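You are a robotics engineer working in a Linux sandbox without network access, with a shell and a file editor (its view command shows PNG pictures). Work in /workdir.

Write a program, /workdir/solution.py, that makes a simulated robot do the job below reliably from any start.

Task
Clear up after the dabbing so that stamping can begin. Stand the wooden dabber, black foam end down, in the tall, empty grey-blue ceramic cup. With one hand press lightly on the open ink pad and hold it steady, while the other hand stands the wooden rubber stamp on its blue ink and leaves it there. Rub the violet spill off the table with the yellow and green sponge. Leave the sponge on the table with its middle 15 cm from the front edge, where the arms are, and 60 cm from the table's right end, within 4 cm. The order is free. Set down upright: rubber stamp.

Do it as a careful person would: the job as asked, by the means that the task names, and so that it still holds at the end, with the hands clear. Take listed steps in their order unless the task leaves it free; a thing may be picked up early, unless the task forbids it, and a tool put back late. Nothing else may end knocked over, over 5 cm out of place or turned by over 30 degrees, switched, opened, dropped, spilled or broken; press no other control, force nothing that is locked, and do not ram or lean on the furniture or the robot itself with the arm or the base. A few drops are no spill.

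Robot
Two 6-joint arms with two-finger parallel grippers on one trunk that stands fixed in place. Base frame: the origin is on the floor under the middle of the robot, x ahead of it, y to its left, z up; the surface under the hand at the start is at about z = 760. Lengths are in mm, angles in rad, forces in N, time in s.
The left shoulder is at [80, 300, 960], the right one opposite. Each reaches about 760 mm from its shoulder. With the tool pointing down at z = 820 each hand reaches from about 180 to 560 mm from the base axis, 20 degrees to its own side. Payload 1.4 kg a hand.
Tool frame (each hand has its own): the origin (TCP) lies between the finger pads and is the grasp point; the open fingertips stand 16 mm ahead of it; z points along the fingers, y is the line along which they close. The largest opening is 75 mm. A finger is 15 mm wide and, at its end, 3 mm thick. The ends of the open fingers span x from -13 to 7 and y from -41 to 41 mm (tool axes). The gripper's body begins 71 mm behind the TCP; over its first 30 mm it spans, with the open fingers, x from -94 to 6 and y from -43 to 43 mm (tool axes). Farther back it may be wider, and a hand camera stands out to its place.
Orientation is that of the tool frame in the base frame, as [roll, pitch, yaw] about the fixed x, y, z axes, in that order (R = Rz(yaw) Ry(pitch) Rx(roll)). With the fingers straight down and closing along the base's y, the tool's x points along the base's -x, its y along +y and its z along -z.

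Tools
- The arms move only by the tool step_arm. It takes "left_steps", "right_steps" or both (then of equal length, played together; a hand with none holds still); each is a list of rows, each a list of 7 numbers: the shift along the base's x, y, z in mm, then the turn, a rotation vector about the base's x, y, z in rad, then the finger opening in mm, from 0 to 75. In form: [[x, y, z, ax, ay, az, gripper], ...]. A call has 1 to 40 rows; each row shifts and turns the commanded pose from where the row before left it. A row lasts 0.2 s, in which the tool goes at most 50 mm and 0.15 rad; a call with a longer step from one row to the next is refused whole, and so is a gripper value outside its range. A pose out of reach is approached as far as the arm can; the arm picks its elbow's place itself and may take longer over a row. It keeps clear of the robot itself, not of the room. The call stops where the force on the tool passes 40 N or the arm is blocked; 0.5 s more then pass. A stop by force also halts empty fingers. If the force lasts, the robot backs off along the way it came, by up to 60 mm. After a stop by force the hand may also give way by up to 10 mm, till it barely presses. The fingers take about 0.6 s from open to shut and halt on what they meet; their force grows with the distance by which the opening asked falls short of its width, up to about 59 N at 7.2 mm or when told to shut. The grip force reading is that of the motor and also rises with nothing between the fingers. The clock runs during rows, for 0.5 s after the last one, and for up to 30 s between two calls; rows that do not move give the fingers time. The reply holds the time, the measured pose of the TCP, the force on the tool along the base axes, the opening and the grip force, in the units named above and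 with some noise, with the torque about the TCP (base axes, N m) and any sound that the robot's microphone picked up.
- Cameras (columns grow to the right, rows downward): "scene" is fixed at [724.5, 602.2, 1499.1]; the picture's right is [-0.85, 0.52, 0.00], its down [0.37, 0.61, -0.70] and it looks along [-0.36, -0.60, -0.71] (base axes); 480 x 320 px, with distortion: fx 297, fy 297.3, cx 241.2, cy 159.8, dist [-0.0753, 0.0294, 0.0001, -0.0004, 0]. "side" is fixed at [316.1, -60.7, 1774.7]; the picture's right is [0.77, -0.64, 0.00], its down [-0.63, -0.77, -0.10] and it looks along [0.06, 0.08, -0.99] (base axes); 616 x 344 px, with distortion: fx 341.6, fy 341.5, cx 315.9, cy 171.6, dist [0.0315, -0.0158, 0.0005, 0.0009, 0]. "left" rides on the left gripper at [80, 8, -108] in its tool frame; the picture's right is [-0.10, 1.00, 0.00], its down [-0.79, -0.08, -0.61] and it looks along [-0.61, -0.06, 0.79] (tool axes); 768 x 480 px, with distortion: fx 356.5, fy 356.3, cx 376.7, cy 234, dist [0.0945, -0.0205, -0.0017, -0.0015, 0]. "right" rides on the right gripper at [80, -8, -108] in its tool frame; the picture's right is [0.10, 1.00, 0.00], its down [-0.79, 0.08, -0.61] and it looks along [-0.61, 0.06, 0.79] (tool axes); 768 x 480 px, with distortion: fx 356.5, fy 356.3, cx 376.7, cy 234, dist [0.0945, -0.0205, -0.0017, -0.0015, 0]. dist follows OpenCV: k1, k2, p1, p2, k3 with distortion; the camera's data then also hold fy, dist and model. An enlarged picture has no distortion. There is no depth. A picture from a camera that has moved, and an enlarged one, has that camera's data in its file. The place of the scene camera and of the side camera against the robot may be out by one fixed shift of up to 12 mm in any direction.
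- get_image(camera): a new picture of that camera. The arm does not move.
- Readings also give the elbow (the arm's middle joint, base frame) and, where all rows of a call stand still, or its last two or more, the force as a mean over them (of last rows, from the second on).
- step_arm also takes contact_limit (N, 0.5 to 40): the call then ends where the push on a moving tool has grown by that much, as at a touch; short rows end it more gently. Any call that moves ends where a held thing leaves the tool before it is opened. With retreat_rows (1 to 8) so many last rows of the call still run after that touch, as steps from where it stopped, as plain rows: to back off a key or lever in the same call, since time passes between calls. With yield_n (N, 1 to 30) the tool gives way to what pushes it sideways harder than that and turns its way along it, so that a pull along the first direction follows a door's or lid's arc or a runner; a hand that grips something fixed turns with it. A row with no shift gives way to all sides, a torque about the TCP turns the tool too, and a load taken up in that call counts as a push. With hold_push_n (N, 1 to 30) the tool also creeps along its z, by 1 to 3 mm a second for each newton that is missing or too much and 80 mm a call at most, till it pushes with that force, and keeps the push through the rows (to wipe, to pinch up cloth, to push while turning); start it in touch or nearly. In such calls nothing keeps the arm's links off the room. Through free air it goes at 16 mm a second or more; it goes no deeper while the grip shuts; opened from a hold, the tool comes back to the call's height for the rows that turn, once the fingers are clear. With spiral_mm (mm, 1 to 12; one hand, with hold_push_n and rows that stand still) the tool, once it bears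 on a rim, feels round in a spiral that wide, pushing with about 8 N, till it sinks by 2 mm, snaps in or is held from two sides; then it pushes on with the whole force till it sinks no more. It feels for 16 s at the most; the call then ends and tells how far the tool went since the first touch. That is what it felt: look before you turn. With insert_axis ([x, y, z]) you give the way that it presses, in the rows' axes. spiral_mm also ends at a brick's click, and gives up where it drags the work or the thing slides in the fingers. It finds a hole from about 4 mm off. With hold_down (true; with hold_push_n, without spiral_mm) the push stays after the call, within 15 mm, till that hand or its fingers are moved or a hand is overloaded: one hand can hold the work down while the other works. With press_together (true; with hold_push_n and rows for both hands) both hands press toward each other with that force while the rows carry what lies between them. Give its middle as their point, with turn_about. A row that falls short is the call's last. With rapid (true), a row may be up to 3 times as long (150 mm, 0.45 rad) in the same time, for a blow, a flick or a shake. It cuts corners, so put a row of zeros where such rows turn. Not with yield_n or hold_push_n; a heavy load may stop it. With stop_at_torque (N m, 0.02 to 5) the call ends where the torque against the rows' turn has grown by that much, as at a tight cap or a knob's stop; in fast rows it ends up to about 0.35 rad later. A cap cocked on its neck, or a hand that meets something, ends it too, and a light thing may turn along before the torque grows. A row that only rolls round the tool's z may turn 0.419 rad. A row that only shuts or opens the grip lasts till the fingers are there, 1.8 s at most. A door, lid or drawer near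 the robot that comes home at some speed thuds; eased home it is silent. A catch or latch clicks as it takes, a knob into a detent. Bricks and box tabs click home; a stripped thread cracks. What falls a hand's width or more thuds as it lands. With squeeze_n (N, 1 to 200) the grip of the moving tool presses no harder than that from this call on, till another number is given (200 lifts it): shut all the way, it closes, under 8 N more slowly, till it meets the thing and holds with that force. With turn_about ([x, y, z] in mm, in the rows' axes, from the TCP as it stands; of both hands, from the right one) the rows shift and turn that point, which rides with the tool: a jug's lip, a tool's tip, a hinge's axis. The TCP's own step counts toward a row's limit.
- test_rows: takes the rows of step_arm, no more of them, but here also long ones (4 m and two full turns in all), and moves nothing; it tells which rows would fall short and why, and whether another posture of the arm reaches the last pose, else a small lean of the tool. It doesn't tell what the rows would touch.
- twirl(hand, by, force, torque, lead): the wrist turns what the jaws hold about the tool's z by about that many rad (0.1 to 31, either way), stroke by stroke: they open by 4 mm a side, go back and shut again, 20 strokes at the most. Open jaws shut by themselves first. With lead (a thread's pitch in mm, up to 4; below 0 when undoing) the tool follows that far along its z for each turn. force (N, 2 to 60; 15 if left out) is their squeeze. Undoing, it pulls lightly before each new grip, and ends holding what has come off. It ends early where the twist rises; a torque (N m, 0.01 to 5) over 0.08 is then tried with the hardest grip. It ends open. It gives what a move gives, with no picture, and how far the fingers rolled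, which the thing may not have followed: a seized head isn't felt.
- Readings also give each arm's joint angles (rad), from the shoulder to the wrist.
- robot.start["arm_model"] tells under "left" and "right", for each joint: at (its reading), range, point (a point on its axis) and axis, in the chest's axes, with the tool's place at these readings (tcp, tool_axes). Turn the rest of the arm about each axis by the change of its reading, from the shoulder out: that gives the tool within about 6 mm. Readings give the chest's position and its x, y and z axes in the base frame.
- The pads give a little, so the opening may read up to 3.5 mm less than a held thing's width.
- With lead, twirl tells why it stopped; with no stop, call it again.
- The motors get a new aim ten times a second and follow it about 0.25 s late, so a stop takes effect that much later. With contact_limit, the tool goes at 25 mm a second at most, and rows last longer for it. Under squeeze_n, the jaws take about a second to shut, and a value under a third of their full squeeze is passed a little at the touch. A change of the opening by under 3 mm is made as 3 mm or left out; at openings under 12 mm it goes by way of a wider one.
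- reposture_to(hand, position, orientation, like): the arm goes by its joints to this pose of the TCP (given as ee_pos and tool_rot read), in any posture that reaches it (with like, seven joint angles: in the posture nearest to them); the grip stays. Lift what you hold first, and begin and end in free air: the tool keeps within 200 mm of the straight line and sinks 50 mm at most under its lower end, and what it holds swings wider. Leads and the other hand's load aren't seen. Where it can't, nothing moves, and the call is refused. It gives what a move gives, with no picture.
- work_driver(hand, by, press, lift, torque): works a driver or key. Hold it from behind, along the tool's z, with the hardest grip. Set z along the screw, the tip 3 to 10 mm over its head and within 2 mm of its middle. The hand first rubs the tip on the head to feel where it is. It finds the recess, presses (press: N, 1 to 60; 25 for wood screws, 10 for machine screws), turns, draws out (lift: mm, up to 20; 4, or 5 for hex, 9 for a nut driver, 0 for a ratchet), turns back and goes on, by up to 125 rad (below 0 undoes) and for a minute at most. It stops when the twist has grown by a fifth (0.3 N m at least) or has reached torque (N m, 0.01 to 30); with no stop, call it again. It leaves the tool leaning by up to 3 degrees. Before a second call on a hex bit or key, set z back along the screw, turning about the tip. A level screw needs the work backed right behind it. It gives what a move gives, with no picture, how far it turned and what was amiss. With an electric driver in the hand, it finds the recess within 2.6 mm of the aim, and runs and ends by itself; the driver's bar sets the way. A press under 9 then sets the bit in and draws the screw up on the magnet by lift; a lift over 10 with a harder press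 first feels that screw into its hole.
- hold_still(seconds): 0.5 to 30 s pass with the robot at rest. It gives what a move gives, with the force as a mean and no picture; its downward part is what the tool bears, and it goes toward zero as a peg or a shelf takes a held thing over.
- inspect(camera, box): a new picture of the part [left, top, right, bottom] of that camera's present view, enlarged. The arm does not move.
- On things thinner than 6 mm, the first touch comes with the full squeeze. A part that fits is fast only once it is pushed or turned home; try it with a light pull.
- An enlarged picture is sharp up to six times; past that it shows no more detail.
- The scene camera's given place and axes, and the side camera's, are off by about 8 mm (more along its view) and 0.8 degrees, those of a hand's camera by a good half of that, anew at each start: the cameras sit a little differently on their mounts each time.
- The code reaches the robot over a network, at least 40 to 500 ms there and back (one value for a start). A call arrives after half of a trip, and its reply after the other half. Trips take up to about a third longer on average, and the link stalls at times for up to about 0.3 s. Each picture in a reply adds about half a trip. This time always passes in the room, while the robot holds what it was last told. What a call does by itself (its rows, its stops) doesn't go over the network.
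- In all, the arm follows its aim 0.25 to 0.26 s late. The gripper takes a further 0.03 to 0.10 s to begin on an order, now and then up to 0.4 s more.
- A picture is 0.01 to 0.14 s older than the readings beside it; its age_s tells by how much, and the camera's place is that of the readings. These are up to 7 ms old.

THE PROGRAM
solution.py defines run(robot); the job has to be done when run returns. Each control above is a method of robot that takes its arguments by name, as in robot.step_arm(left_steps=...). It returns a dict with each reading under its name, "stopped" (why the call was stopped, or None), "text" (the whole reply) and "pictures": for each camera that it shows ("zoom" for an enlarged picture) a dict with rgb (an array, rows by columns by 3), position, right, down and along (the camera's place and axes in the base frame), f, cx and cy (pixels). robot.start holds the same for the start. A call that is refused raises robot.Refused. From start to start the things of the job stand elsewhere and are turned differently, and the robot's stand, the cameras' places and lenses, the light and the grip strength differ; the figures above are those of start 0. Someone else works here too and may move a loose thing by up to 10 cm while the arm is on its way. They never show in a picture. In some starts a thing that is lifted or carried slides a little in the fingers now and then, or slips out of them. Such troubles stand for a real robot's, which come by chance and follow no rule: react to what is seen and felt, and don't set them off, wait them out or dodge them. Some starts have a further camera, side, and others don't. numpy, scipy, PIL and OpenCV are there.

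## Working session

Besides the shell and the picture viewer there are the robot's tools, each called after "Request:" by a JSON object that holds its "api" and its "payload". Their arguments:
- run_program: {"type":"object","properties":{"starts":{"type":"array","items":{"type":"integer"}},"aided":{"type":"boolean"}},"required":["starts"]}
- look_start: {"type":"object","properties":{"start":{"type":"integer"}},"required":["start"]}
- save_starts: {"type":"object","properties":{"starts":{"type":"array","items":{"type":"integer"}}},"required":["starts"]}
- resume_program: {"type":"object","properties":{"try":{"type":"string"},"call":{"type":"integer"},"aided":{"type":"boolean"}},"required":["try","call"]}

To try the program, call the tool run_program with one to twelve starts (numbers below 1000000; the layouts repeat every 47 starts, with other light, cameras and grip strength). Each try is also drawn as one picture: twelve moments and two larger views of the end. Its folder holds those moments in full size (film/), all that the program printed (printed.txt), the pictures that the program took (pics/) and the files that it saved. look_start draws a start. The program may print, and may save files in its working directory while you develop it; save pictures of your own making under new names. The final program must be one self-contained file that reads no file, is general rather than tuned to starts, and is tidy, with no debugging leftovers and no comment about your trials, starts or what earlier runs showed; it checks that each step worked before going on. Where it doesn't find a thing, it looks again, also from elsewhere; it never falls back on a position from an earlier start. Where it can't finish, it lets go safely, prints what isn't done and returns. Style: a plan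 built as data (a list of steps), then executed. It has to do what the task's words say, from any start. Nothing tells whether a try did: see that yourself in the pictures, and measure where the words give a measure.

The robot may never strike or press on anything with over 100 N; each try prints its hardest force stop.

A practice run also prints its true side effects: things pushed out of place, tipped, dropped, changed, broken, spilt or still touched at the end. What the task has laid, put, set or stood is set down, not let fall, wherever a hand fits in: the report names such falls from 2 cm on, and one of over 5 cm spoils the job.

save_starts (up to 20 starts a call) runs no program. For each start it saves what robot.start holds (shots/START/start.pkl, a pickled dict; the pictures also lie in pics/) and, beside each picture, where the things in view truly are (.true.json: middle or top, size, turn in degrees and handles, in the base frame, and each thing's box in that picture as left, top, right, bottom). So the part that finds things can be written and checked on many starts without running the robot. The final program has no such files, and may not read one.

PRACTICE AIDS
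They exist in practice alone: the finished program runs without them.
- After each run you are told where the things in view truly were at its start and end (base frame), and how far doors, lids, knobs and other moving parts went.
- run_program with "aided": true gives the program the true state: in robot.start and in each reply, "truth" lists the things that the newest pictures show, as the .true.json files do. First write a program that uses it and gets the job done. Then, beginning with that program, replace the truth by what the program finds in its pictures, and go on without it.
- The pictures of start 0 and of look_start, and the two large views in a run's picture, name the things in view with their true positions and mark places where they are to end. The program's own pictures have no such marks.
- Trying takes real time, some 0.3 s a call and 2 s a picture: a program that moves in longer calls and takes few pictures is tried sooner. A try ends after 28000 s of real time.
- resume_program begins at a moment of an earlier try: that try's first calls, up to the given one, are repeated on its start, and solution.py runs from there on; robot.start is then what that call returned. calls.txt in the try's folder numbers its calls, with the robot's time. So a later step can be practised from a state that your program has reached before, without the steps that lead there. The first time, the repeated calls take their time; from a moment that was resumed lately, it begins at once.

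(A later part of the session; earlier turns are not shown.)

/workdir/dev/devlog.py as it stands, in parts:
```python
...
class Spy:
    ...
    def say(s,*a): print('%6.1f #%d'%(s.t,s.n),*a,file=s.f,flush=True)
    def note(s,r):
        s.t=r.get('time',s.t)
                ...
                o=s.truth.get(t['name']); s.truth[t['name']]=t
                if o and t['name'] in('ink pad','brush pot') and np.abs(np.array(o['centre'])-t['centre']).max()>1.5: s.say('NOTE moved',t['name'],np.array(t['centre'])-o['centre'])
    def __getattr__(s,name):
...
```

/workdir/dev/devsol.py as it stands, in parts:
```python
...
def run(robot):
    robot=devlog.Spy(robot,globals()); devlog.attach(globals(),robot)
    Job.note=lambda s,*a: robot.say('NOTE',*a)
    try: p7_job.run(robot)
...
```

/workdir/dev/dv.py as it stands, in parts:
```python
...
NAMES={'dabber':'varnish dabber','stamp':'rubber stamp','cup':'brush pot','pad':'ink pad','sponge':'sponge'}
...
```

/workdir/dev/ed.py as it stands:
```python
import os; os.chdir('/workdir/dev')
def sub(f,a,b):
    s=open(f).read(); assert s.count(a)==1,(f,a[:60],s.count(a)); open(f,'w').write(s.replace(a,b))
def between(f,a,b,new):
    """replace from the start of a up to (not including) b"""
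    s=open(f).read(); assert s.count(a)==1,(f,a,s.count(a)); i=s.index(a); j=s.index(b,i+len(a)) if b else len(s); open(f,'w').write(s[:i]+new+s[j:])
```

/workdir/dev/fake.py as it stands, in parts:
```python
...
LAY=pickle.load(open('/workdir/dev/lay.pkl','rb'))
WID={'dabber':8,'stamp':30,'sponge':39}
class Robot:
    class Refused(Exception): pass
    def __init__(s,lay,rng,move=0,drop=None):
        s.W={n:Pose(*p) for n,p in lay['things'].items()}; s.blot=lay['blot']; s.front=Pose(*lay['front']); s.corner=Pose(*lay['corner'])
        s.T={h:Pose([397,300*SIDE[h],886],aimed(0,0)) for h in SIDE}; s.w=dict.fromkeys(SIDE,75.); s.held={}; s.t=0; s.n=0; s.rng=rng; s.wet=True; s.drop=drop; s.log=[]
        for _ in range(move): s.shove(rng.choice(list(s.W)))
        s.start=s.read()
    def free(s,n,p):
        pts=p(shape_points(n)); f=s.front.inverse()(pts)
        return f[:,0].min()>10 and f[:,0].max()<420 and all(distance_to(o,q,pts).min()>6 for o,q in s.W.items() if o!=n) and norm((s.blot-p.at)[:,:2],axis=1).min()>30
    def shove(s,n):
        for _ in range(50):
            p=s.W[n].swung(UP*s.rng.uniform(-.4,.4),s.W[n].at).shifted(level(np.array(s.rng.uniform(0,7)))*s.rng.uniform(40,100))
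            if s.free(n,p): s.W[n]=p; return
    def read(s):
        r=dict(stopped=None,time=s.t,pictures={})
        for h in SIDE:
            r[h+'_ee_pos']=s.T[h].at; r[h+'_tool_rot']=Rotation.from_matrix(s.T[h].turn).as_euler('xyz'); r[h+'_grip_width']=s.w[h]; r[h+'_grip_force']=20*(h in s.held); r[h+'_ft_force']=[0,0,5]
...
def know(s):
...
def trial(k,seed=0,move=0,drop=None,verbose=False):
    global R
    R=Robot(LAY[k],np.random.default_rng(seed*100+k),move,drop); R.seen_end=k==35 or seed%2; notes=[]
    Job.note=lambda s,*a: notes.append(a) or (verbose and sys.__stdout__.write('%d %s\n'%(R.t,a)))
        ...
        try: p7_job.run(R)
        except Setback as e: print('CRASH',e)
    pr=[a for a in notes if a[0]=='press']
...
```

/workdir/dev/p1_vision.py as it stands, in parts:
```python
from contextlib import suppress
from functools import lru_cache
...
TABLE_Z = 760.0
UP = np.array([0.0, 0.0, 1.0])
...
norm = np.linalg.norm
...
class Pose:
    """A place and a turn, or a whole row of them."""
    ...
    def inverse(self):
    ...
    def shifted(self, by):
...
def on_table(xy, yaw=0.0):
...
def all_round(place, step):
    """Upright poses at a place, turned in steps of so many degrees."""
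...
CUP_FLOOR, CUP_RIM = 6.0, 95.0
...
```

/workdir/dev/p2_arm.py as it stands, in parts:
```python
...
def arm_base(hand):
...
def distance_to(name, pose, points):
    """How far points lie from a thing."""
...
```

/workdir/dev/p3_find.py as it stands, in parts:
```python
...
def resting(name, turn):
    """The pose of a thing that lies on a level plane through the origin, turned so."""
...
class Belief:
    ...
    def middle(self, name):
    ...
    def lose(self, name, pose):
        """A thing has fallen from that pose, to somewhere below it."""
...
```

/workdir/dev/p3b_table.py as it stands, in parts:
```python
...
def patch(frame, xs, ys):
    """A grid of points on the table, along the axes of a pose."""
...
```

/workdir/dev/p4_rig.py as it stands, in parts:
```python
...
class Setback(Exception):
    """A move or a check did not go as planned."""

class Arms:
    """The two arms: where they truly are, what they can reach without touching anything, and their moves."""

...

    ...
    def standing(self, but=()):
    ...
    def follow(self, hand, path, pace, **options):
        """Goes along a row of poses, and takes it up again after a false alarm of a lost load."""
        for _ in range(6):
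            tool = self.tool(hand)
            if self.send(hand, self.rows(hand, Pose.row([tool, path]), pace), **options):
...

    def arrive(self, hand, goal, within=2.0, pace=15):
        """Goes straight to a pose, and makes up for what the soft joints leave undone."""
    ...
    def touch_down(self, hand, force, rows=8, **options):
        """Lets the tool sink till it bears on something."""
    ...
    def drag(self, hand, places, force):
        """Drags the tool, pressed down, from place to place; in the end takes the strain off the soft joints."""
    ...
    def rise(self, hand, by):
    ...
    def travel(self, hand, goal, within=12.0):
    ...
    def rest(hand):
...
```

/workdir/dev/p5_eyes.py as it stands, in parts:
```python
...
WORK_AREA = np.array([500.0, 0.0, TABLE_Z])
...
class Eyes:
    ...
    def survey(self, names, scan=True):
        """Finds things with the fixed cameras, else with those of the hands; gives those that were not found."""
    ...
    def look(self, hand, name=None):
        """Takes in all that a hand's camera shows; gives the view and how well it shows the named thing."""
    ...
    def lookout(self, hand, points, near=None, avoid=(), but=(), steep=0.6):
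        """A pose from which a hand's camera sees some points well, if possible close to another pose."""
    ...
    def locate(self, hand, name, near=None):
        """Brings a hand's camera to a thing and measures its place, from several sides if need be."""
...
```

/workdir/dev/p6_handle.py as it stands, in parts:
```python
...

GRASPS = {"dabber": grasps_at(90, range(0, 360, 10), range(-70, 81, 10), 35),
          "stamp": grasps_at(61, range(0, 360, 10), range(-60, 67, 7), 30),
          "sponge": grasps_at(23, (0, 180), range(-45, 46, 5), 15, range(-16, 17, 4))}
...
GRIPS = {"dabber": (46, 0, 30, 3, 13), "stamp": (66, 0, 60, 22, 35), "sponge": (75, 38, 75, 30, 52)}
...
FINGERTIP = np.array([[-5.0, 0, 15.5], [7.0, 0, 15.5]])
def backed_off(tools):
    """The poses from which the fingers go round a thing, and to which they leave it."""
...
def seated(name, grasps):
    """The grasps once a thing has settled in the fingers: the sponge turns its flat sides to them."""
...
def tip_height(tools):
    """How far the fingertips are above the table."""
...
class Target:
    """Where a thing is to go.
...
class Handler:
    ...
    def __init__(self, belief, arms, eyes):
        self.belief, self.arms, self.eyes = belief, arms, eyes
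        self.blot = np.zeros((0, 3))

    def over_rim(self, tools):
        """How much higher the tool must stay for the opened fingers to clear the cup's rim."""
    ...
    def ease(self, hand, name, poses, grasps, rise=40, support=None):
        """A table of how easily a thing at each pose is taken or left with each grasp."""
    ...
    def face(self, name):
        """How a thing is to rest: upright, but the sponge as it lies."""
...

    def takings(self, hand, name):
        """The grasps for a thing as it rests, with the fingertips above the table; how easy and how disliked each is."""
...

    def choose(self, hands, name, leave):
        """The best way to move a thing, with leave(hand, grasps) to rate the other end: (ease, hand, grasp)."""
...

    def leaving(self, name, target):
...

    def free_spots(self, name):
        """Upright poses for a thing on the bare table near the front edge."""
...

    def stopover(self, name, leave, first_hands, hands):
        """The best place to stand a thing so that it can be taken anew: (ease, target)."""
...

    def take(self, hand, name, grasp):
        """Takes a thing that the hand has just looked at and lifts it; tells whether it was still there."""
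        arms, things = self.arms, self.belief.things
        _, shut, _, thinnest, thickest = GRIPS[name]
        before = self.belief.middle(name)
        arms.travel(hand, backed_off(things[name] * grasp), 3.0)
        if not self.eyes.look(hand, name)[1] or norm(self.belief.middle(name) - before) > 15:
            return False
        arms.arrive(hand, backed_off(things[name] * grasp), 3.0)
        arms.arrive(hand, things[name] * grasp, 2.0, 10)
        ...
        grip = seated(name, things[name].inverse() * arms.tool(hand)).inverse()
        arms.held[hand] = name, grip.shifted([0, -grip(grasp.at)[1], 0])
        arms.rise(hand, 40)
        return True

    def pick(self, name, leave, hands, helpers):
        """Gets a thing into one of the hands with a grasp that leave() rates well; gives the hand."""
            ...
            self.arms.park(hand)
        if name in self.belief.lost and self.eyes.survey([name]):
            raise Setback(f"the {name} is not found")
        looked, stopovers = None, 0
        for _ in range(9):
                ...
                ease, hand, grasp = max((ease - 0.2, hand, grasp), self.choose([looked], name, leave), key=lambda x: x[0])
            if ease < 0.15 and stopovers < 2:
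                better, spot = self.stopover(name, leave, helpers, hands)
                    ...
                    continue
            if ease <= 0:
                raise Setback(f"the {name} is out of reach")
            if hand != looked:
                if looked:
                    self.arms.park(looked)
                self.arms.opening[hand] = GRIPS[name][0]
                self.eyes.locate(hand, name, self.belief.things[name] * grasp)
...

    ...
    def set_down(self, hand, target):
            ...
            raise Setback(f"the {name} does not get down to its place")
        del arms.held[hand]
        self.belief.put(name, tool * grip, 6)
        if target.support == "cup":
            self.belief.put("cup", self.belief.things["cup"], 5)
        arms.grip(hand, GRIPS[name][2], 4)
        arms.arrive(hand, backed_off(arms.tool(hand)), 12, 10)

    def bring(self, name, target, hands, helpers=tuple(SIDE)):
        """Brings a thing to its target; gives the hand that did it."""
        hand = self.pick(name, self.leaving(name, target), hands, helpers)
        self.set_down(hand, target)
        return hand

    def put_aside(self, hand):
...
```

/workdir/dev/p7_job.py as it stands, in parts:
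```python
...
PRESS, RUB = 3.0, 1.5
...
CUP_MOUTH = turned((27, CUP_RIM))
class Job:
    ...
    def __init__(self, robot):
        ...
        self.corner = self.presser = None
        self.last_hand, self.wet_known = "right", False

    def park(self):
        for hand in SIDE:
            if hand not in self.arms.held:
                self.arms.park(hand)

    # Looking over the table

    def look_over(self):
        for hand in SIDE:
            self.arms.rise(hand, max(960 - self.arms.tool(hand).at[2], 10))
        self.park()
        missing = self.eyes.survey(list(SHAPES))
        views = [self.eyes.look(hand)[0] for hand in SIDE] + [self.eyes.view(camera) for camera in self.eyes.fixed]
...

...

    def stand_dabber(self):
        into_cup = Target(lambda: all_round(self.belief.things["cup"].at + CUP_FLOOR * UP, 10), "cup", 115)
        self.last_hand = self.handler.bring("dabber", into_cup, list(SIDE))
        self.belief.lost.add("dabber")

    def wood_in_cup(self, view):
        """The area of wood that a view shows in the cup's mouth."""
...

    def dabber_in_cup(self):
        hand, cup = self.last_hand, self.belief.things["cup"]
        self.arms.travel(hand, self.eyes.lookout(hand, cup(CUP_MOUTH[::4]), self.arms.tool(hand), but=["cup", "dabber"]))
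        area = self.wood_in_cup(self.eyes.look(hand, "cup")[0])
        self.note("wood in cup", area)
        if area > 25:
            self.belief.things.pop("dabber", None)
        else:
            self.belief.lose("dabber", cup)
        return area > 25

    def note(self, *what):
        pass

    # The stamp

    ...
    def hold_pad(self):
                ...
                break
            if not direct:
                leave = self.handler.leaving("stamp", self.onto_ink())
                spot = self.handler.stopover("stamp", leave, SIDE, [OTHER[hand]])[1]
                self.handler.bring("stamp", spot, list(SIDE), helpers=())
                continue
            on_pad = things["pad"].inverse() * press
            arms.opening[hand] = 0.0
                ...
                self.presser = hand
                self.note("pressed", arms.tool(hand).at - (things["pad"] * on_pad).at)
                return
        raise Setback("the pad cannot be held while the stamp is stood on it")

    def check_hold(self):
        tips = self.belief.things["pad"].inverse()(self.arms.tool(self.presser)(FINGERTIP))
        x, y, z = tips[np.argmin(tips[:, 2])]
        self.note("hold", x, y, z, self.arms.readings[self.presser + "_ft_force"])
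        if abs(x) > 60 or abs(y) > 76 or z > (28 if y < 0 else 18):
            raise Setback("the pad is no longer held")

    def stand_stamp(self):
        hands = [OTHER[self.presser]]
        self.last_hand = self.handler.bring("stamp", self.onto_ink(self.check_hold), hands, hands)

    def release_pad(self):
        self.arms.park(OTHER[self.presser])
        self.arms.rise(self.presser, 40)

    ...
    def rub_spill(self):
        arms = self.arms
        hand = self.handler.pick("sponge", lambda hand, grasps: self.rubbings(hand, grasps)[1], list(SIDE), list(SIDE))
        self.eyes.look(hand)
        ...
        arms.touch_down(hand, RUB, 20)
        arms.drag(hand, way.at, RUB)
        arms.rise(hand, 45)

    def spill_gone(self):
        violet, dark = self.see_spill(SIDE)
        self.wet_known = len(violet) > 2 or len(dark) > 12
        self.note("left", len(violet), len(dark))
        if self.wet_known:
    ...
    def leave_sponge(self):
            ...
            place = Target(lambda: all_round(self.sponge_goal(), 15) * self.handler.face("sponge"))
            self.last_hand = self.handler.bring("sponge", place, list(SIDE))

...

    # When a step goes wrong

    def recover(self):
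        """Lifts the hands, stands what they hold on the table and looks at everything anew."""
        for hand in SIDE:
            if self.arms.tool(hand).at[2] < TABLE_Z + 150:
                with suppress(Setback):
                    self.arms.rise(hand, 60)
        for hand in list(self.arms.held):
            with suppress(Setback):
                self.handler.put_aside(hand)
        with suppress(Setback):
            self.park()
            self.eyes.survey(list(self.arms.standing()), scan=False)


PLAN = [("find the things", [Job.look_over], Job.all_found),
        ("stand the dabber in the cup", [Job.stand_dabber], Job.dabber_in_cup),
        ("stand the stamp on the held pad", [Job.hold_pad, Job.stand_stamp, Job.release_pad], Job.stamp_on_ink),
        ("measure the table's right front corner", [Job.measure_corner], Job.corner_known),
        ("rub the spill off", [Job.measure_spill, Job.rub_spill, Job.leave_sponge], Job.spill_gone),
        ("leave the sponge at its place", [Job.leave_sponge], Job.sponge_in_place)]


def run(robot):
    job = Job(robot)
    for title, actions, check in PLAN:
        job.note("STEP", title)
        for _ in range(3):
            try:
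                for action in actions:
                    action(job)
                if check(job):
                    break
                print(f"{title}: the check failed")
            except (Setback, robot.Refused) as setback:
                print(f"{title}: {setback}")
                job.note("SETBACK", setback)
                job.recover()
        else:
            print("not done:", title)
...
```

```bash
cd /workdir/dev; python3 - <<'EOF'
from ed import *
f='p7_job.py'
between(f,'    # When a step goes wrong',None,'''    # When a step goes wrong

    def recover(self):
        """Lifts the hands, stands what they hold on the table and looks at everything anew."""
        arms = self.arms
        for hand in sorted(SIDE, key=lambda hand: -arms.tool(hand).at[2]):
            if arms.tool(hand).at[2] < TABLE_Z + 130:
                with suppress(*TROUBLE):
                    arms.rise(hand, 50)
        for action in (self.park, self.look_again, self.empty_hands, self.park):
            with suppress(*TROUBLE):
                action()

    def look_again(self):
        self.eyes.survey(list(self.arms.standing()), scan=False)

    def empty_hands(self):
        for hand in list(self.arms.held):
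            self.handler.put_aside(hand)

    def let_go(self):
        """Lowers whatever is still held onto what lies below it, and takes the hands away."""
        for hand in list(self.arms.held):
            with suppress(*TROUBLE):
                for _ in range(3):
                    self.arms.touch_down(hand, 1.5, 25)
                self.handler.release(hand, self.arms.tool(hand))
        with suppress(*TROUBLE):
            self.park()


# ---------------------------------------------------------------- the plan

Step = namedtuple("Step", "title actions check tries")

LOOK = Step("find the things", [Job.look_over], Job.all_found, 3)
DABBER = Step("stand the dabber in the cup", [Job.stand_dabber], Job.dabber_in_cup, 5)
STAMP = Step("stand the stamp on the held pad", [Job.hold_pad, Job.stand_stamp, Job.release_pad], Job.stamp_on_ink, 5)
CORNER = Step("measure the table's right front corner", [Job.measure_corner], Job.corner_known, 2)
SPILL = Step("rub the spill off", [Job.measure_spill, Job.rub_spill, Job.leave_sponge], Job.spill_gone, 5)
SPONGE = Step("leave the sponge at its place", [Job.leave_sponge], Job.sponge_in_place, 4)
PLAN = [LOOK, DABBER, STAMP, CORNER, SPILL, SPONGE]


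def went_well(job, title, actions):
    """Runs some actions or a check; after a setback, brings the arms to a safe state."""
    try:
        return all([action(job) is not False for action in actions])
    except TROUBLE as setback:
        print(f"{title}: {setback}")
        job.note("SETBACK", setback)
        job.recover()
        return False


def carry_out(job, step):
    job.note("STEP", step.title)
    for _ in range(step.tries):
        went_well(job, step.title, step.actions)
        if went_well(job, step.title, [step.check]):
            return True
        job.note("CHECK FAILED")
    return False


def run(robot):
    job = Job(robot)
    undone = list(PLAN)
    for step in PLAN:
        if carry_out(job, step):
            undone.remove(step)
        elif step is LOOK:
            break
    job.let_go()
    for step in undone:
        print("not done:", step.title)
''')
s=open(f).read()
s=s.replace('''        return all([action(job) is not False for action in actions])
''','''        return [action(job) for action in actions][-1]
''')
open(f,'w').write(s)
sub('p1_vision.py','from contextlib import suppress','from collections import namedtuple\nfrom contextlib import suppress')
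sub('p6_handle.py','''        del arms.held[hand]
        self.belief.put(name, tool * grip, 6)
        if target.support == "cup":
            self.belief.put("cup", self.belief.things["cup"], 5)
        arms.grip(hand, GRIPS[name][2], 4)
        arms.arrive(hand, backed_off(arms.tool(hand)), 12, 10)
''','''        if target.support == "cup":
            self.belief.put("cup", self.belief.things["cup"], 5)
        self.release(hand, tool)

    def release(self, hand, tool):
        """Opens the fingers, with the tool taken to be at that pose, and backs off."""
        name, grip = self.arms.held.pop(hand)
        self.belief.put(name, tool * grip, 6)
        self.arms.grip(hand, GRIPS[name][2], 4)
        self.arms.arrive(hand, backed_off(self.arms.tool(hand)), 12, 10)
''')
sub('p6_handle.py','''        if name in self.belief.lost and self.eyes.survey([name]):
            raise Setback(f"the {name} is not found")
''','''        self.eyes.find(name)
''')
s=open('p5_eyes.py').read()
s+='''
    def find(self, name):
        """Makes sure that a thing's place is known."""
        if name in self.belief.lost and self.survey([name], scan=False):
            place = self.belief.middle(name)
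            self.locate(min(SIDE, key=lambda hand: norm(place - arm_base(hand))), name)
'''
open('p5_eyes.py','w').write(s)
# refusals become setbacks in one place
sub('p4_rig.py','''class Arms:
''','''class Robot:
    """The robot's controls, with a refused call turned into a setback."""

    def __init__(self, robot):
        self.robot, self.start = robot, robot.start

    def __getattr__(self, name):
        def call(**arguments):
            try:
                return getattr(self.robot, name)(**arguments)
            except self.robot.Refused as refusal:
                raise Setback(f"{name} was refused: {refusal}") from refusal
        return call


class Arms:
''')
s=open(f).read().replace('*TROUBLE','Setback').replace('except TROUBLE','except Setback').replace('job = Job(robot)','job = Job(Robot(robot))')
open(f,'w').write(s)
sub(f,'''    def park(self):
        for hand in SIDE:
            if hand not in self.arms.held:
                self.arms.park(hand)
''','''    def park(self):
        """Takes the free hands out of the way; one that is hemmed in goes last."""
        hands = sorted(set(SIDE) - set(self.arms.held), key=lambda hand: -self.arms.tool(hand).at[2])
        for hand in hands:
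            with suppress(Setback):
                self.arms.park(hand)
        for hand in hands:
            self.arms.park(hand)
''')
between(f,'    def stand_dabber(','    def wood_in_cup(','''    def stand_dabber(self):
        into_cup = Target(lambda: all_round(self.belief.things["cup"].at + CUP_FLOOR * UP, 10), "cup", 115)
        self.handler.bring("dabber", into_cup, list(SIDE))
        self.belief.lost.add("dabber")

''')
between(f,'    def dabber_in_cup(','    def note(','''    def dabber_in_cup(self):
        belief, hand = self.belief, self.handler.last_hand
        if "dabber" not in belief.lost:
            return False
        mouth = belief.things["cup"](CUP_MOUTH[::4])
        self.arms.travel(hand, self.eyes.lookout(hand, mouth, self.arms.tool(hand), but=["cup", "dabber"]))
        area = self.wood_in_cup(self.eyes.look(hand, "cup")[0])
        self.note("wood in cup", area)
        if area > 25:
            del belief.things["dabber"]
        else:
            belief.lose("dabber", belief.things["dabber"])
        return area > 25

''')
sub('p6_handle.py','''        self.blot = np.zeros((0, 3))
''','''        self.blot = np.zeros((0, 3))
        self.last_hand = "right"
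''')
sub('p6_handle.py','''        arms.held[hand] = name, grip.shifted([0, -grip(grasp.at)[1], 0])
''','''        arms.held[hand], self.last_hand = (name, grip.shifted([0, -grip(grasp.at)[1], 0])), hand
''')
sub(f,'''        self.last_hand, self.wet_known = "right", False
''','''        self.stamped = self.rubbed = self.wet_known = False
''')
sub(f,'''        arms, things = self.arms, self.belief.things
        for _ in range(4):
            self.park()
''','''        arms, things = self.arms, self.belief.things
        self.stamped = False
        for _ in range(5):
            self.park()
            self.eyes.find("stamp")
            self.park()
''')
sub(f,'''                self.note("pressed", arms.tool(hand).at - (things["pad"] * on_pad).at)
                return
''','''                self.note("pressed", arms.tool(hand).at - (things["pad"] * on_pad).at)
                return self.check_hold()
''')
between(f,'    def check_hold(','    def release_pad(','''    def check_hold(self):
        """Objects unless the pressing fingers are on the pad, at its height."""
        tool = self.arms.tool(self.presser)
        x, y, _ = self.belief.things["pad"].inverse()(min(tool(FINGERTIP), key=lambda tip: tip[2]))
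        self.note("hold", x, y, tip_height(tool), self.arms.readings[self.presser + "_ft_force"])
        if abs(x) > 60 or abs(y) > 76 or not (6 < tip_height(tool) < 28 if y < 0 else tip_height(tool) < 14):
            raise Setback("the pad is not held")

    def stand_stamp(self):
        hands = [OTHER[self.presser]]
        self.handler.bring("stamp", self.onto_ink(self.check_hold), hands, hands)
        self.stamped = True

''')
sub(f,'''        self.park()
        self.eyes.locate(self.last_hand, "stamp")''','''        if not self.stamped:
            return False
        self.park()
        self.eyes.locate(OTHER[self.presser], "stamp")''')
sub(f,'''        arms.drag(hand, way.at, RUB)
''','''        self.rubbed = True
        arms.drag(hand, way.at, RUB)
''')
sub(f,'''    def spill_gone(self):
''','''    def spill_gone(self):
        if not self.rubbed:
            return False
''')
sub(f,'self.last_hand = self.handler.bring("sponge"','self.handler.bring("sponge"')
sub('devlog.py',"t['name'] in('ink pad','brush pot') and np.abs(np.array(o['centre'])-t['centre']).max()>1.5: s.say('NOTE moved',t['name'],np.array(t['centre'])-o['centre'])",
 "t['name'] in NAMES.values() and np.abs(np.array(o['centre'])-t['centre']).max()>1.5 and (t['name'] in('ink pad','brush pot') or t['name'] not in s.held()): s.say('NOTE moved',t['name'],np.array(t['centre'])-o['centre'],'to',np.array(t['centre']),'tilt',t.get('tilt'))")
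sub('devlog.py',"    def note(s,r):","    def held(s): return [NAMES[n] for n,_ in s.job.arms.held.values()] if 'job' in s.__dict__ else []\n    def note(s,r):")
sub('devsol.py',"Job.note=lambda s,*a: robot.say('NOTE',*a)","Job.note=lambda s,*a: (setattr(robot,'job',s),robot.say('NOTE',*a))")
s=open('fake.py').read().replace('class Robot:','class Fake:').replace('R=Robot(','R=Fake('); open('fake.py','w').write(s)
EOF
cp devsol.py ../solution.py
export OMP_NUM_THREADS=1 OPENBLAS_NUM_THREADS=1; python3 fake.py 0 7 -a; python3 fake.py -d dabber -s 1 0 1 2 3 4 5 6 7 -a;  python3 fake.py -d stamp -s 1 0 1 2 3 4 5 6 7 -a; python3 fake.py -d sponge -s 1 0 1 2 3 -a
```

```text
multiprocessing.pool.RemoteTraceback: 
"""
Traceback (most recent call last):
  File "/workdir/dev/fake.py", line 79, in trial
    try: p7_job.run(R)
         ~~~~~~~~~~^^^
  File "/workdir/dev/p7_job.py", line 421, in run
    if carry_out(job, step):
       ~~~~~~~~~^^^^^^^^^^^
  File "/workdir/dev/p7_job.py", line 410, in carry_out
    went_well(job, step.title, step.actions)
    ~~~~~~~~~^^^^^^^^^^^^^^^^^^^^^^^^^^^^^^^
  File "/workdir/dev/p7_job.py", line 399, in went_well
    return [action(job) for action in actions][-1]
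            ~~~~~~^^^^^
  File "/workdir/dev/p7_job.py", line 42, in look_over
    missing = self.eyes.survey(list(SHAPES))
  File "/workdir/dev/fake.py", line 61, in <lambda>
    Eyes.look=lambda s,h,n=None:(know(s),(V(h),1.))[1]; Eyes.survey=lambda s,n,scan=True:(know(s),[])[1]; Eyes.unmoved=lambda s,h,n:True
                                                                                          ~~~~^^^
  File "/workdir/dev/fake.py", line 58, in know
    for n,p in s.robot.W.items():
               ^^^^^^^^^^^^^^^
AttributeError: 'function' object has no attribute 'items'
"""

The above exception was the direct cause of the following exception:

Traceback (most recent call last):
  File "/workdir/dev/fake.py", line 88, in <module>
    res=mp.Pool(2).starmap(trial,jobs,1) if len(jobs)>1 else [trial(*jobs[0])]
        ~~~~~~~~~~~~~~~~~~^^^^^^^^^^^^^^
AttributeError: 'function' object has no attribute 'items'
multiprocessing.pool.RemoteTraceback: 
"""
Traceback (most recent call last):
  File "/workdir/dev/fake.py", line 79, in trial
    try: p7_job.run(R)
         ~~~~~~~~~~^^^
  File "/workdir/dev/p7_job.py", line 421, in run
    if carry_out(job, step):
       ~~~~~~~~~^^^^^^^^^^^
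  File "/workdir/dev/p7_job.py", line 410, in carry_out
    went_well(job, step.title, step.actions)
    ~~~~~~~~~^^^^^^^^^^^^^^^^^^^^^^^^^^^^^^^
  File "/workdir/dev/p7_job.py", line 399, in went_well
    return [action(job) for action in actions][-1]
            ~~~~~~^^^^^
  File "/workdir/dev/p7_job.py", line 42, in look_over
    missing = self.eyes.survey(list(SHAPES))
  File "/workdir/dev/fake.py", line 61, in <lambda>
    Eyes.look=lambda s,h,n=None:(know(s),(V(h),1.))[1]; Eyes.survey=lambda s,n,scan=True:(know(s),[])[1]; Eyes.unmoved=lambda s,h,n:True
                                                                                          ~~~~^^^
  File "/workdir/dev/fake.py", line 58, in know
    for n,p in s.robot.W.items():
               ^^^^^^^^^^^^^^^
AttributeError: 'function' object has no attribute 'items'
"""

The above exception was the direct cause of the following exception:

Traceback (most recent call last):
  File "/workdir/dev/fake.py", line 88, in <module>
    res=mp.Pool(2).starmap(trial,jobs,1) if len(jobs)>1 else [trial(*jobs[0])]
        ~~~~~~~~~~~~~~~~~~^^^^^^^^^^^^^^
AttributeError: 'function' object has no attribute 'items'
multiprocessing.pool.RemoteTraceback: 
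"""
Traceback (most recent call last):
  File "/workdir/dev/fake.py", line 79, in trial
    try: p7_job.run(R)
         ~~~~~~~~~~^^^
  File "/workdir/dev/p7_job.py", line 421, in run
    if carry_out(job, step):
       ~~~~~~~~~^^^^^^^^^^^
  File "/workdir/dev/p7_job.py", line 410, in carry_out
    went_well(job, step.title, step.actions)
    ~~~~~~~~~^^^^^^^^^^^^^^^^^^^^^^^^^^^^^^^
  File "/workdir/dev/p7_job.py", line 399, in went_well
    return [action(job) for action in actions][-1]
            ~~~~~~^^^^^
  File "/workdir/dev/p7_job.py", line 42, in look_over
    missing = self.eyes.survey(list(SHAPES))
  File "/workdir/dev/fake.py", line 61, in <lambda>
    Eyes.look=lambda s,h,n=None:(know(s),(V(h),1.))[1]; Eyes.survey=lambda s,n,scan=True:(know(s),[])[1]; Eyes.unmoved=lambda s,h,n:True
                                                                                          ~~~~^^^
  File "/workdir/dev/fake.py", line 58, in know
    for n,p in s.robot.W.items():
               ^^^^^^^^^^^^^^^
AttributeError: 'function' object has no attribute 'items'
"""

The above exception was the direct cause of the following exception:

Traceback (most recent call last):
  File "/workdir/dev/fake.py", line 88, in <module>
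    res=mp.Pool(2).starmap(trial,jobs,1) if len(jobs)>1 else [trial(*jobs[0])]
        ~~~~~~~~~~~~~~~~~~^^^^^^^^^^^^^^
AttributeError: 'function' object has no attribute 'items'
multiprocessing.pool.RemoteTraceback: 
"""
Traceback (most recent call last):
  File "/workdir/dev/fake.py", line 79, in trial
    try: p7_job.run(R)
         ~~~~~~~~~~^^^
  File "/workdir/dev/p7_job.py", line 421, in run
    if carry_out(job, step):
       ~~~~~~~~~^^^^^^^^^^^
  File "/workdir/dev/p7_job.py", line 410, in carry_out
    went_well(job, step.title, step.actions)
    ~~~~~~~~~^^^^^^^^^^^^^^^^^^^^^^^^^^^^^^^
  File "/workdir/dev/p7_job.py", line 399, in went_well
    return [action(job) for action in actions][-1]
            ~~~~~~^^^^^
  File "/workdir/dev/p7_job.py", line 42, in look_over
    missing = self.eyes.survey(list(SHAPES))
  File "/workdir/dev/fake.py", line 61, in <lambda>
    Eyes.look=lambda s,h,n=None:(know(s),(V(h),1.))[1]; Eyes.survey=lambda s,n,scan=True:(know(s),[])[1]; Eyes.unmoved=lambda s,h,n:True
                                                                                          ~~~~^^^
  File "/workdir/dev/fake.py", line 58, in know
    for n,p in s.robot.W.items():
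               ^^^^^^^^^^^^^^^
AttributeError: 'function' object has no attribute 'items'
"""

The above exception was the direct cause of the following exception:

Traceback (most recent call last):
  File "/workdir/dev/fake.py", line 88, in <module>
    res=mp.Pool(2).starmap(trial,jobs,1) if len(jobs)>1 else [trial(*jobs[0])]
        ~~~~~~~~~~~~~~~~~~^^^^^^^^^^^^^^
AttributeError: 'function' object has no attribute 'items'
```

```bash
cd /workdir/dev; python3 - <<'EOF'
from ed import *
f='p7_job.py'
sub(f,'''        self.handler.bring("dabber", into_cup, list(SIDE))
        self.belief.lost.add("dabber")
''','''        self.handler.bring("dabber", into_cup, list(SIDE))
''')
sub(f,'''        if "dabber" not in belief.lost:
            return False
''','''        if "dabber" not in belief.lost and norm((belief.middle("dabber") - belief.middle("cup"))[:2]) > 40:
            return False
        belief.lost.add("dabber")
''')
s=open('fake.py').read().replace('s.robot.W','R.W'); open('fake.py','w').write(s)
EOF
cat > fk <<'EOF'
#!/bin/bash
export OMP_NUM_THREADS=1 OPENBLAS_NUM_THREADS=1; cd /workdir/dev; python3 fake.py "$@" > fk.out 2>&1; if grep -q Traceback fk.out; then sed -n '/^"""$/,/^"""$/p' fk.out | tail -8; tail -4 fk.out; else cut -c1-230 fk.out; fi
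EOF
chmod +x fk; ./fk 0 7 -a && ./fk -d dabber -s 1 0 1 2 3 4 5 6 7 -a;  ./fk -d stamp -s 1 0 1 2 3 4 5 6 7 -a; ./fk -d sponge -s 1 0 1 2 3 -a
```

```text
0/0 ++++ t192 cpu4 r1.8[42 32] 
7/0 ++++ t192 cpu3 r1.5[-7 61] 
2 of 2
0/1 -+++ t168 cpu7 r1.8[42 32] the dabber slipped out of the fingers; the dabber is out of reach; stand the dabber in the cup
1/1 -+++ t171 cpu8 r1.8[45 25] the dabber slipped out of the fingers; the dabber is out of reach; stand the dabber in the cup
2/1 -+++ t186 cpu7 r1.8[37 37] the dabber slipped out of the fingers; the dabber is out of reach; stand the dabber in the cup
3/1 -+++ t171 cpu5 r1.7[ 57 -70] the dabber slipped out of the fingers; the dabber is out of reach; stand the dabber in the cup
4/1 -+++ t168 cpu6 r2.1[-42  52] the dabber slipped out of the fingers; the dabber is out of reach; stand the dabber in the cup
5/1 ++++ t180 cpu4 r1.6[-60 -65] 
6/1 ++++ t206 cpu6 r2.0[ 2 49] the dabber slipped out of the fingers
7/1 -+++ t173 cpu6 r1.4[-36  63] the dabber slipped out of the fingers; the dabber is out of reach; stand the dabber in the cup
1 of 8
    return _wrapreduction(a, np.maximum, 'max', axis, None, out,
                          keepdims=keepdims, initial=initial, where=where)
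    return ufunc.reduce(obj, axis, dtype, out, **passkwargs)
           ~~~~~~~~~~~~^^^^^^^^^^^^^^^^^^^^^^^^^^^^^^^^^^^^^
ValueError: zero-size array to reduction operation maximum which has no identity
"""
           ~~~~~~~~~~~~~~~~~~~~~~~~~~~~~~~~~~~~~~~~~~~~~~~~~~~~~~~~~~~^^
    raise self._value
ValueError: zero-size array to reduction operation maximum which has no identity
0/1 ++++ t207 cpu6 r1.8[42 32] the sponge slipped out of the fingers
1/1 ++++ t203 cpu8 r1.8[46 37] the sponge slipped out of the fingers
2/1 ++++ t224 cpu6 r1.8[37 37] the sponge slipped out of the fingers
3/1 ++++ t206 cpu4 r1.7[ 57 -70] the sponge slipped out of the fingers
0 of 4
```

```bash
cd /workdir/dev; grep -B1 -A1 "workdir/dev/p" fk.out | tail -5; ./fk -d stamp -s 1 0 1 2 3 4 5 6 7 -a >/dev/null; grep -A1 "workdir/dev/p" fk.out | tail -6; cat > t24.py <<'EOF'
from fake import *
import fake
rng=np.random.default_rng(0); name=sys.argv[1]
for k in (0,3):
  for yaw in range(0,360,45):
    R=fake.R=Fake(LAY[k],rng); R.T={h:Arms.rest(h) for h in SIDE}; R.start=R.read(); 
    R.W[name]=on_table([500,90] if name=='dabber' else [500,300],rad(yaw))*RESTS[name][1][0]
    job=Job(R); know(job.eyes); A=job.arms; A.front=R.front; H=job.handler; H.blot=R.blot
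    tg=Target(lambda: all_round(R.W["cup"].at + CUP_FLOOR * UP, 10), "cup", 115) if name=='dabber' else job.onto_ink(); lv=H.leaving(name,tg)
    o=''
    for h in SIDE:
        g,take,_=H.takings(h,name); e=H.choose([h],name,lv)[0]
        o+=' %s n%d take %.2f both %.2f'%(h,(take>0).sum(),take.max(),e)
        if take.any(): o+=' maxtilt %d'%np.degrees(np.arccos(-g.turn[take>0,2,2])).min()
    print(k,yaw,o,'stop %.2f'%H.stopover(name,lv,SIDE,SIDE)[0])
EOF
python3 t24.py dabber 2>&1 | tail -16
```

```text
    hand = self.pick(name, self.leaving(name, target), hands, helpers)
  File "/workdir/dev/p6_handle.py", line 170, in pick
    better, spot = self.stopover(name, leave, helpers, hands)
--
  File "/workdir/dev/p6_handle.py", line 128, in stopover
    there = np.max([reach(hand, *self.takings(hand, name)[:2]) for hand in first_hands], 0)
0 0  left n0 take 0.00 both 0.00 right n0 take 0.00 both 0.00 stop 0.00
0 45  left n1 take 0.34 both 0.33 maxtilt 80 right n0 take 0.00 both 0.00 stop 0.28
0 90  left n16 take 1.00 both 0.49 maxtilt 49 right n0 take 0.00 both 0.00 stop 0.94
0 135  left n9 take 1.00 both 0.00 maxtilt 49 right n0 take 0.00 both 0.00 stop 0.94
0 180  left n9 take 1.00 both 0.00 maxtilt 49 right n8 take 1.00 both 0.00 maxtilt 49 stop 0.94
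0 225  left n16 take 1.00 both 0.49 maxtilt 49 right n9 take 1.00 both 0.00 maxtilt 49 stop 0.94
0 270  left n0 take 0.00 both 0.00 right n7 take 0.84 both 0.00 maxtilt 49 stop 0.25
0 315  left n0 take 0.00 both 0.00 right n0 take 0.00 both 0.00 stop 0.00
3 0  left n0 take 0.00 both 0.00 right n0 take 0.00 both 0.00 stop 0.00
3 45  left n0 take 0.00 both 0.00 right n0 take 0.00 both 0.00 stop 0.00
3 90  left n3 take 0.08 both 0.00 maxtilt 70 right n0 take 0.00 both 0.00 stop 0.00
3 135  left n3 take 0.31 both 0.00 maxtilt 49 right n0 take 0.00 both 0.00 stop 0.31
3 180  left n9 take 1.00 both 0.00 maxtilt 49 right n8 take 1.00 both 0.00 maxtilt 49 stop 0.80
3 225  left n16 take 1.00 both 0.49 maxtilt 49 right n9 take 1.00 both 0.00 maxtilt 49 stop 0.80
3 270  left n0 take 0.00 both 0.00 right n7 take 0.94 both 0.00 maxtilt 49 stop 0.73
3 315  left n0 take 0.00 both 0.00 right n0 take 0.00 both 0.00 stop 0.00
```

```bash
cd /workdir/dev; python3 - <<'EOF'
from ed import *
f='p6_handle.py'
sub(f,'range(0, 360, 10), range(-70, 81, 10), 35)','range(0, 360, 10), range(-140, 141, 10), 35)')
sub(f,'range(0, 360, 10), range(-60, 67, 7), 30)','range(0, 360, 10), range(-130, 131, 7), 30)')
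between(f,'    def takings(','    def choose(','''    def grasps(self, name, pose):
        """The grasps for a thing that rests in that pose, raised till the fingertips are above the table."""
        tools = pose * self.face(name) * GRASPS[name][0]
        return pose.inverse() * tools.shifted(np.outer((1 - tip_height(tools)).clip(0, 20), UP))

    def takings(self, hand, name):
        """The grasps for a thing where it is, and how easy and how disliked each of them is."""
        pose = self.belief.things[name]
        grasps = self.grasps(name, pose)
        dislike = GRASPS[name][1] + np.abs((pose * grasps).turn[:, 2, 1])
        return grasps, self.ease(hand, name, Pose.row([pose]), grasps)[0], dislike

''')
between(f,'    def free_spots(','    def take(','''    def lies(self, name):
        return abs(self.belief.things[name].turn[2, 2]) < 0.7

    def free_spots(self, name, lying=False):
        """Poses for a thing on the bare table near the front edge: upright, or lying as it does now."""
        places = patch(self.arms.front, np.arange(75, 260, 45), np.arange(-300, 301, 60)).reshape(-1, 3)
        room = np.min([distance_to(other, pose, places + 8 * UP) for other, pose in self.arms.standing([name]).items()], 0)
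        if len(self.blot):
            room = np.minimum(room, norm(places[:, None] - self.blot, axis=2).min(1))
        places = places[room > min(70, room.max() - 1)]
        places = places[np.argsort(norm(places - (self.belief.middle(name) + WORK_AREA) / 2, axis=1))[:10]]
        rest = resting(name, self.belief.things[name].turn) if lying else self.face(name)
        return Pose.row([all_round(place, 45) for place in places]) * rest

    def stopover(self, name, leave, first_hands, hands, lying=False):
        """The best place to put a thing so that it can be taken anew: (ease, target)."""
        spots = self.free_spots(name, lying)
        anew = self.grasps(name, spots[0])

        def reach(hand, grasps, ease):
            good = np.argsort(-ease)[:np.count_nonzero(ease > 0.5 * ease.max())]
            good = good[::1 + len(good) // 60]
            return np.minimum(self.ease(hand, name, spots, seated(name, grasps[good])), ease[good]).max(1, initial=0)

        level = anew[np.abs((spots[0] * anew).turn[:, 2, 1]) < 0.1]
        there = np.max([reach(hand, *self.takings(hand, name)[:2]) for hand in first_hands], 0)
        onward = np.max([reach(hand, level, leave(hand, level).max(0)) for hand in hands], 0)
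        best = np.argmax(np.minimum(there, onward) + 0.1 * (there + onward))
        return min(there[best], onward[best]), Target(lambda: spots[[best]])

    def rearrange(self, name, leave, hands, ease=0.0):
        """Puts a thing down anew if that brings it within better reach; one that lies may have to be turned first."""
        better, spot = self.stopover(name, leave, SIDE, hands)
        if better <= ease + 0.1 and self.lies(name):
            upright = self.free_spots(name)[::3]
            better, spot = self.stopover(name, self.leaving(name, Target(lambda: upright)), SIDE, SIDE, lying=True)
        if better > ease + 0.1:
            self.arms.park(self.bring(name, spot, list(SIDE), stopovers=0))
        return better > ease + 0.1

'''.replace('level = anew','even = anew').replace('reach(hand, level, leave(hand, level)','reach(hand, even, leave(hand, even)'))
sub(f,'def pick(self, name, leave, hands, helpers):','def pick(self, name, leave, hands, stopovers=3):')
sub(f,'looked, stopovers = None, 0','looked = None')
between(f,'            if ease < 0.15 and stopovers < 2:','            if ease <= 0:','''            if ease < 0.2 and stopovers and self.rearrange(name, leave, hands, ease):
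                looked, stopovers = None, stopovers - 1
                continue
''')
sub(f,'''            if hand != looked:
                if looked:
                    self.arms.park(looked)
''','''            if hand != looked:
                if OTHER[hand] in hands:
                    self.arms.park(OTHER[hand])
''')
sub(f,'def bring(self, name, target, hands, helpers=tuple(SIDE)):','def bring(self, name, target, hands, stopovers=3):')
sub(f,'self.leaving(name, target), hands, helpers)','self.leaving(name, target), hands, stopovers)')
f='p7_job.py'
sub(f,'self.onto_ink(self.check_hold), hands, hands)','self.onto_ink(self.check_hold), [OTHER[self.presser]], stopovers=0)')
sub(f,'''        hands = [OTHER[self.presser]]
''','')
sub(f,'[1], list(SIDE), list(SIDE))','[1], list(SIDE))')
between(f,'''            if not direct:''','''            on_pad = ''','''            if not direct:
                self.handler.rearrange("stamp", self.handler.leaving("stamp", self.onto_ink()), [OTHER[hand]])
                continue
''')
sub(f,'for _ in range(5):\n            self.park()','for _ in range(6):\n            self.park()')
EOF
./fk -d dabber -s 1 0 1 2 3 4 5 6 7 8 9 10 11 -a;  ./fk -d stamp -s 1 0 1 2 3 4 5 6 7 8 9 10 11 -a
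```

```text
0/1 ++++ t232 cpu6 r1.8[42 32] the dabber slipped out of the fingers
1/1 -+++ t171 cpu9 r1.9[45 25] the dabber slipped out of the fingers; the dabber is out of reach; stand the dabber in the cup
2/1 -+++ t186 cpu8 r1.8[ 9 29] the dabber slipped out of the fingers; the dabber is out of reach; stand the dabber in the cup
3/1 -+++ t171 cpu6 r1.7[ 57 -70] the dabber slipped out of the fingers; the dabber is out of reach; stand the dabber in the cup
4/1 -+++ t194 cpu9 r2.0[-43  50] the dabber slipped out of the fingers; the dabber is out of reach; stand the dabber in the cup
5/1 ++++ t180 cpu4 r1.6[-60 -65] 
6/1 ++++ t206 cpu6 r2.0[ 2 49] the dabber slipped out of the fingers
7/1 ++++ t230 cpu5 r1.5[-7 61] the dabber slipped out of the fingers
8/1 ++++ t201 cpu4 r1.9[-7 57] the dabber slipped out of the fingers
9/1 ++++ t173 cpu5 l1.8[-41  41] 
10/1 ++++ t240 cpu4 r1.9[32 61] the dabber slipped out of the fingers
11/1 ++++ t214 cpu4 r1.6[-58 -67] the dabber slipped out of the fingers
2 of 12
0/1 ++++ t242 cpu9 r1.8[42 32] r0.5I[-22  42] r1.7[41 32] the stamp slipped out of the fingers
1/1 +-++ t168 cpu58 r1.9[45 25] r1.0I[45 47] r1.0I[45 47] r1.0I[45 47] r1.0I[45 47] r1.0I[45 47] r1.0I[45 47] r1.0I[45 47] r1.0I[45 47] r1.0I[45 47] r1.0I[45 47] r1.0I[45 47] r1.0I[45 47] r1.0I[45 47] r1.0I[45 47] r1.0I[45 47] r1.
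2/1 ++++ t295 cpu13 r1.8[ 9 29] r1.1I[ 58 -67] r1.0I[ 9 42] r1.3[39 49] the stamp slipped out of the fingers
3/1 ++++ t180 cpu3 r1.7[ 57 -70] 
4/1 +-++ t161 cpu43 r2.0[-43  50] r1.2I[-4 47] r1.2I[-4 47] r1.2I[-4 47] r1.2I[-4 47] r1.2I[-4 47] r1.2I[-4 47] r1.2I[-4 47] r1.2I[-4 47] r1.2I[-4 47] r1.2I[-4 47] r1.2I[-4 47] r1.2I[-4 47] r1.2I[-4 47] r1.2I[-4 47] r1.2I[-4 47] r
5/1 ++++ t180 cpu2 r1.6[-60 -65] 
6/1 +-++ t169 cpu39 r2.0[ 2 49] r1.5I[ 1 48] r1.5I[ 1 48] r1.5I[ 1 48] r1.5I[ 1 48] r1.5I[ 1 48] r1.5I[ 1 48] r1.5I[ 1 48] r1.5I[ 1 48] r1.5I[ 1 48] r1.5I[ 1 48] r1.5I[ 1 48] r1.5I[ 1 48] r1.5I[ 1 48] r1.5I[ 1 48] r1.5I[ 1 48] r1.
7/1 ++++ t254 cpu5 r1.5[-7 61] l0.6I[41 57] r1.4[-33  51] the stamp slipped out of the fingers
8/1 ++++ t250 cpu6 r1.9[-7 57] r0.7I[-7 46] l1.8[43 37] the stamp slipped out of the fingers
9/1 ++++ t173 cpu3 l1.8[-41  41] 
10/1 ++++ t256 cpu4 r1.9[32 61] r1.3I[ 3 50] r1.7[ 6 62] the stamp slipped out of the fingers
11/1 ++++ t255 cpu5 r1.6[-58 -67] l1.1I[-33  49] r1.5[-57 -70] the stamp slipped out of the fingers
3 of 12
```

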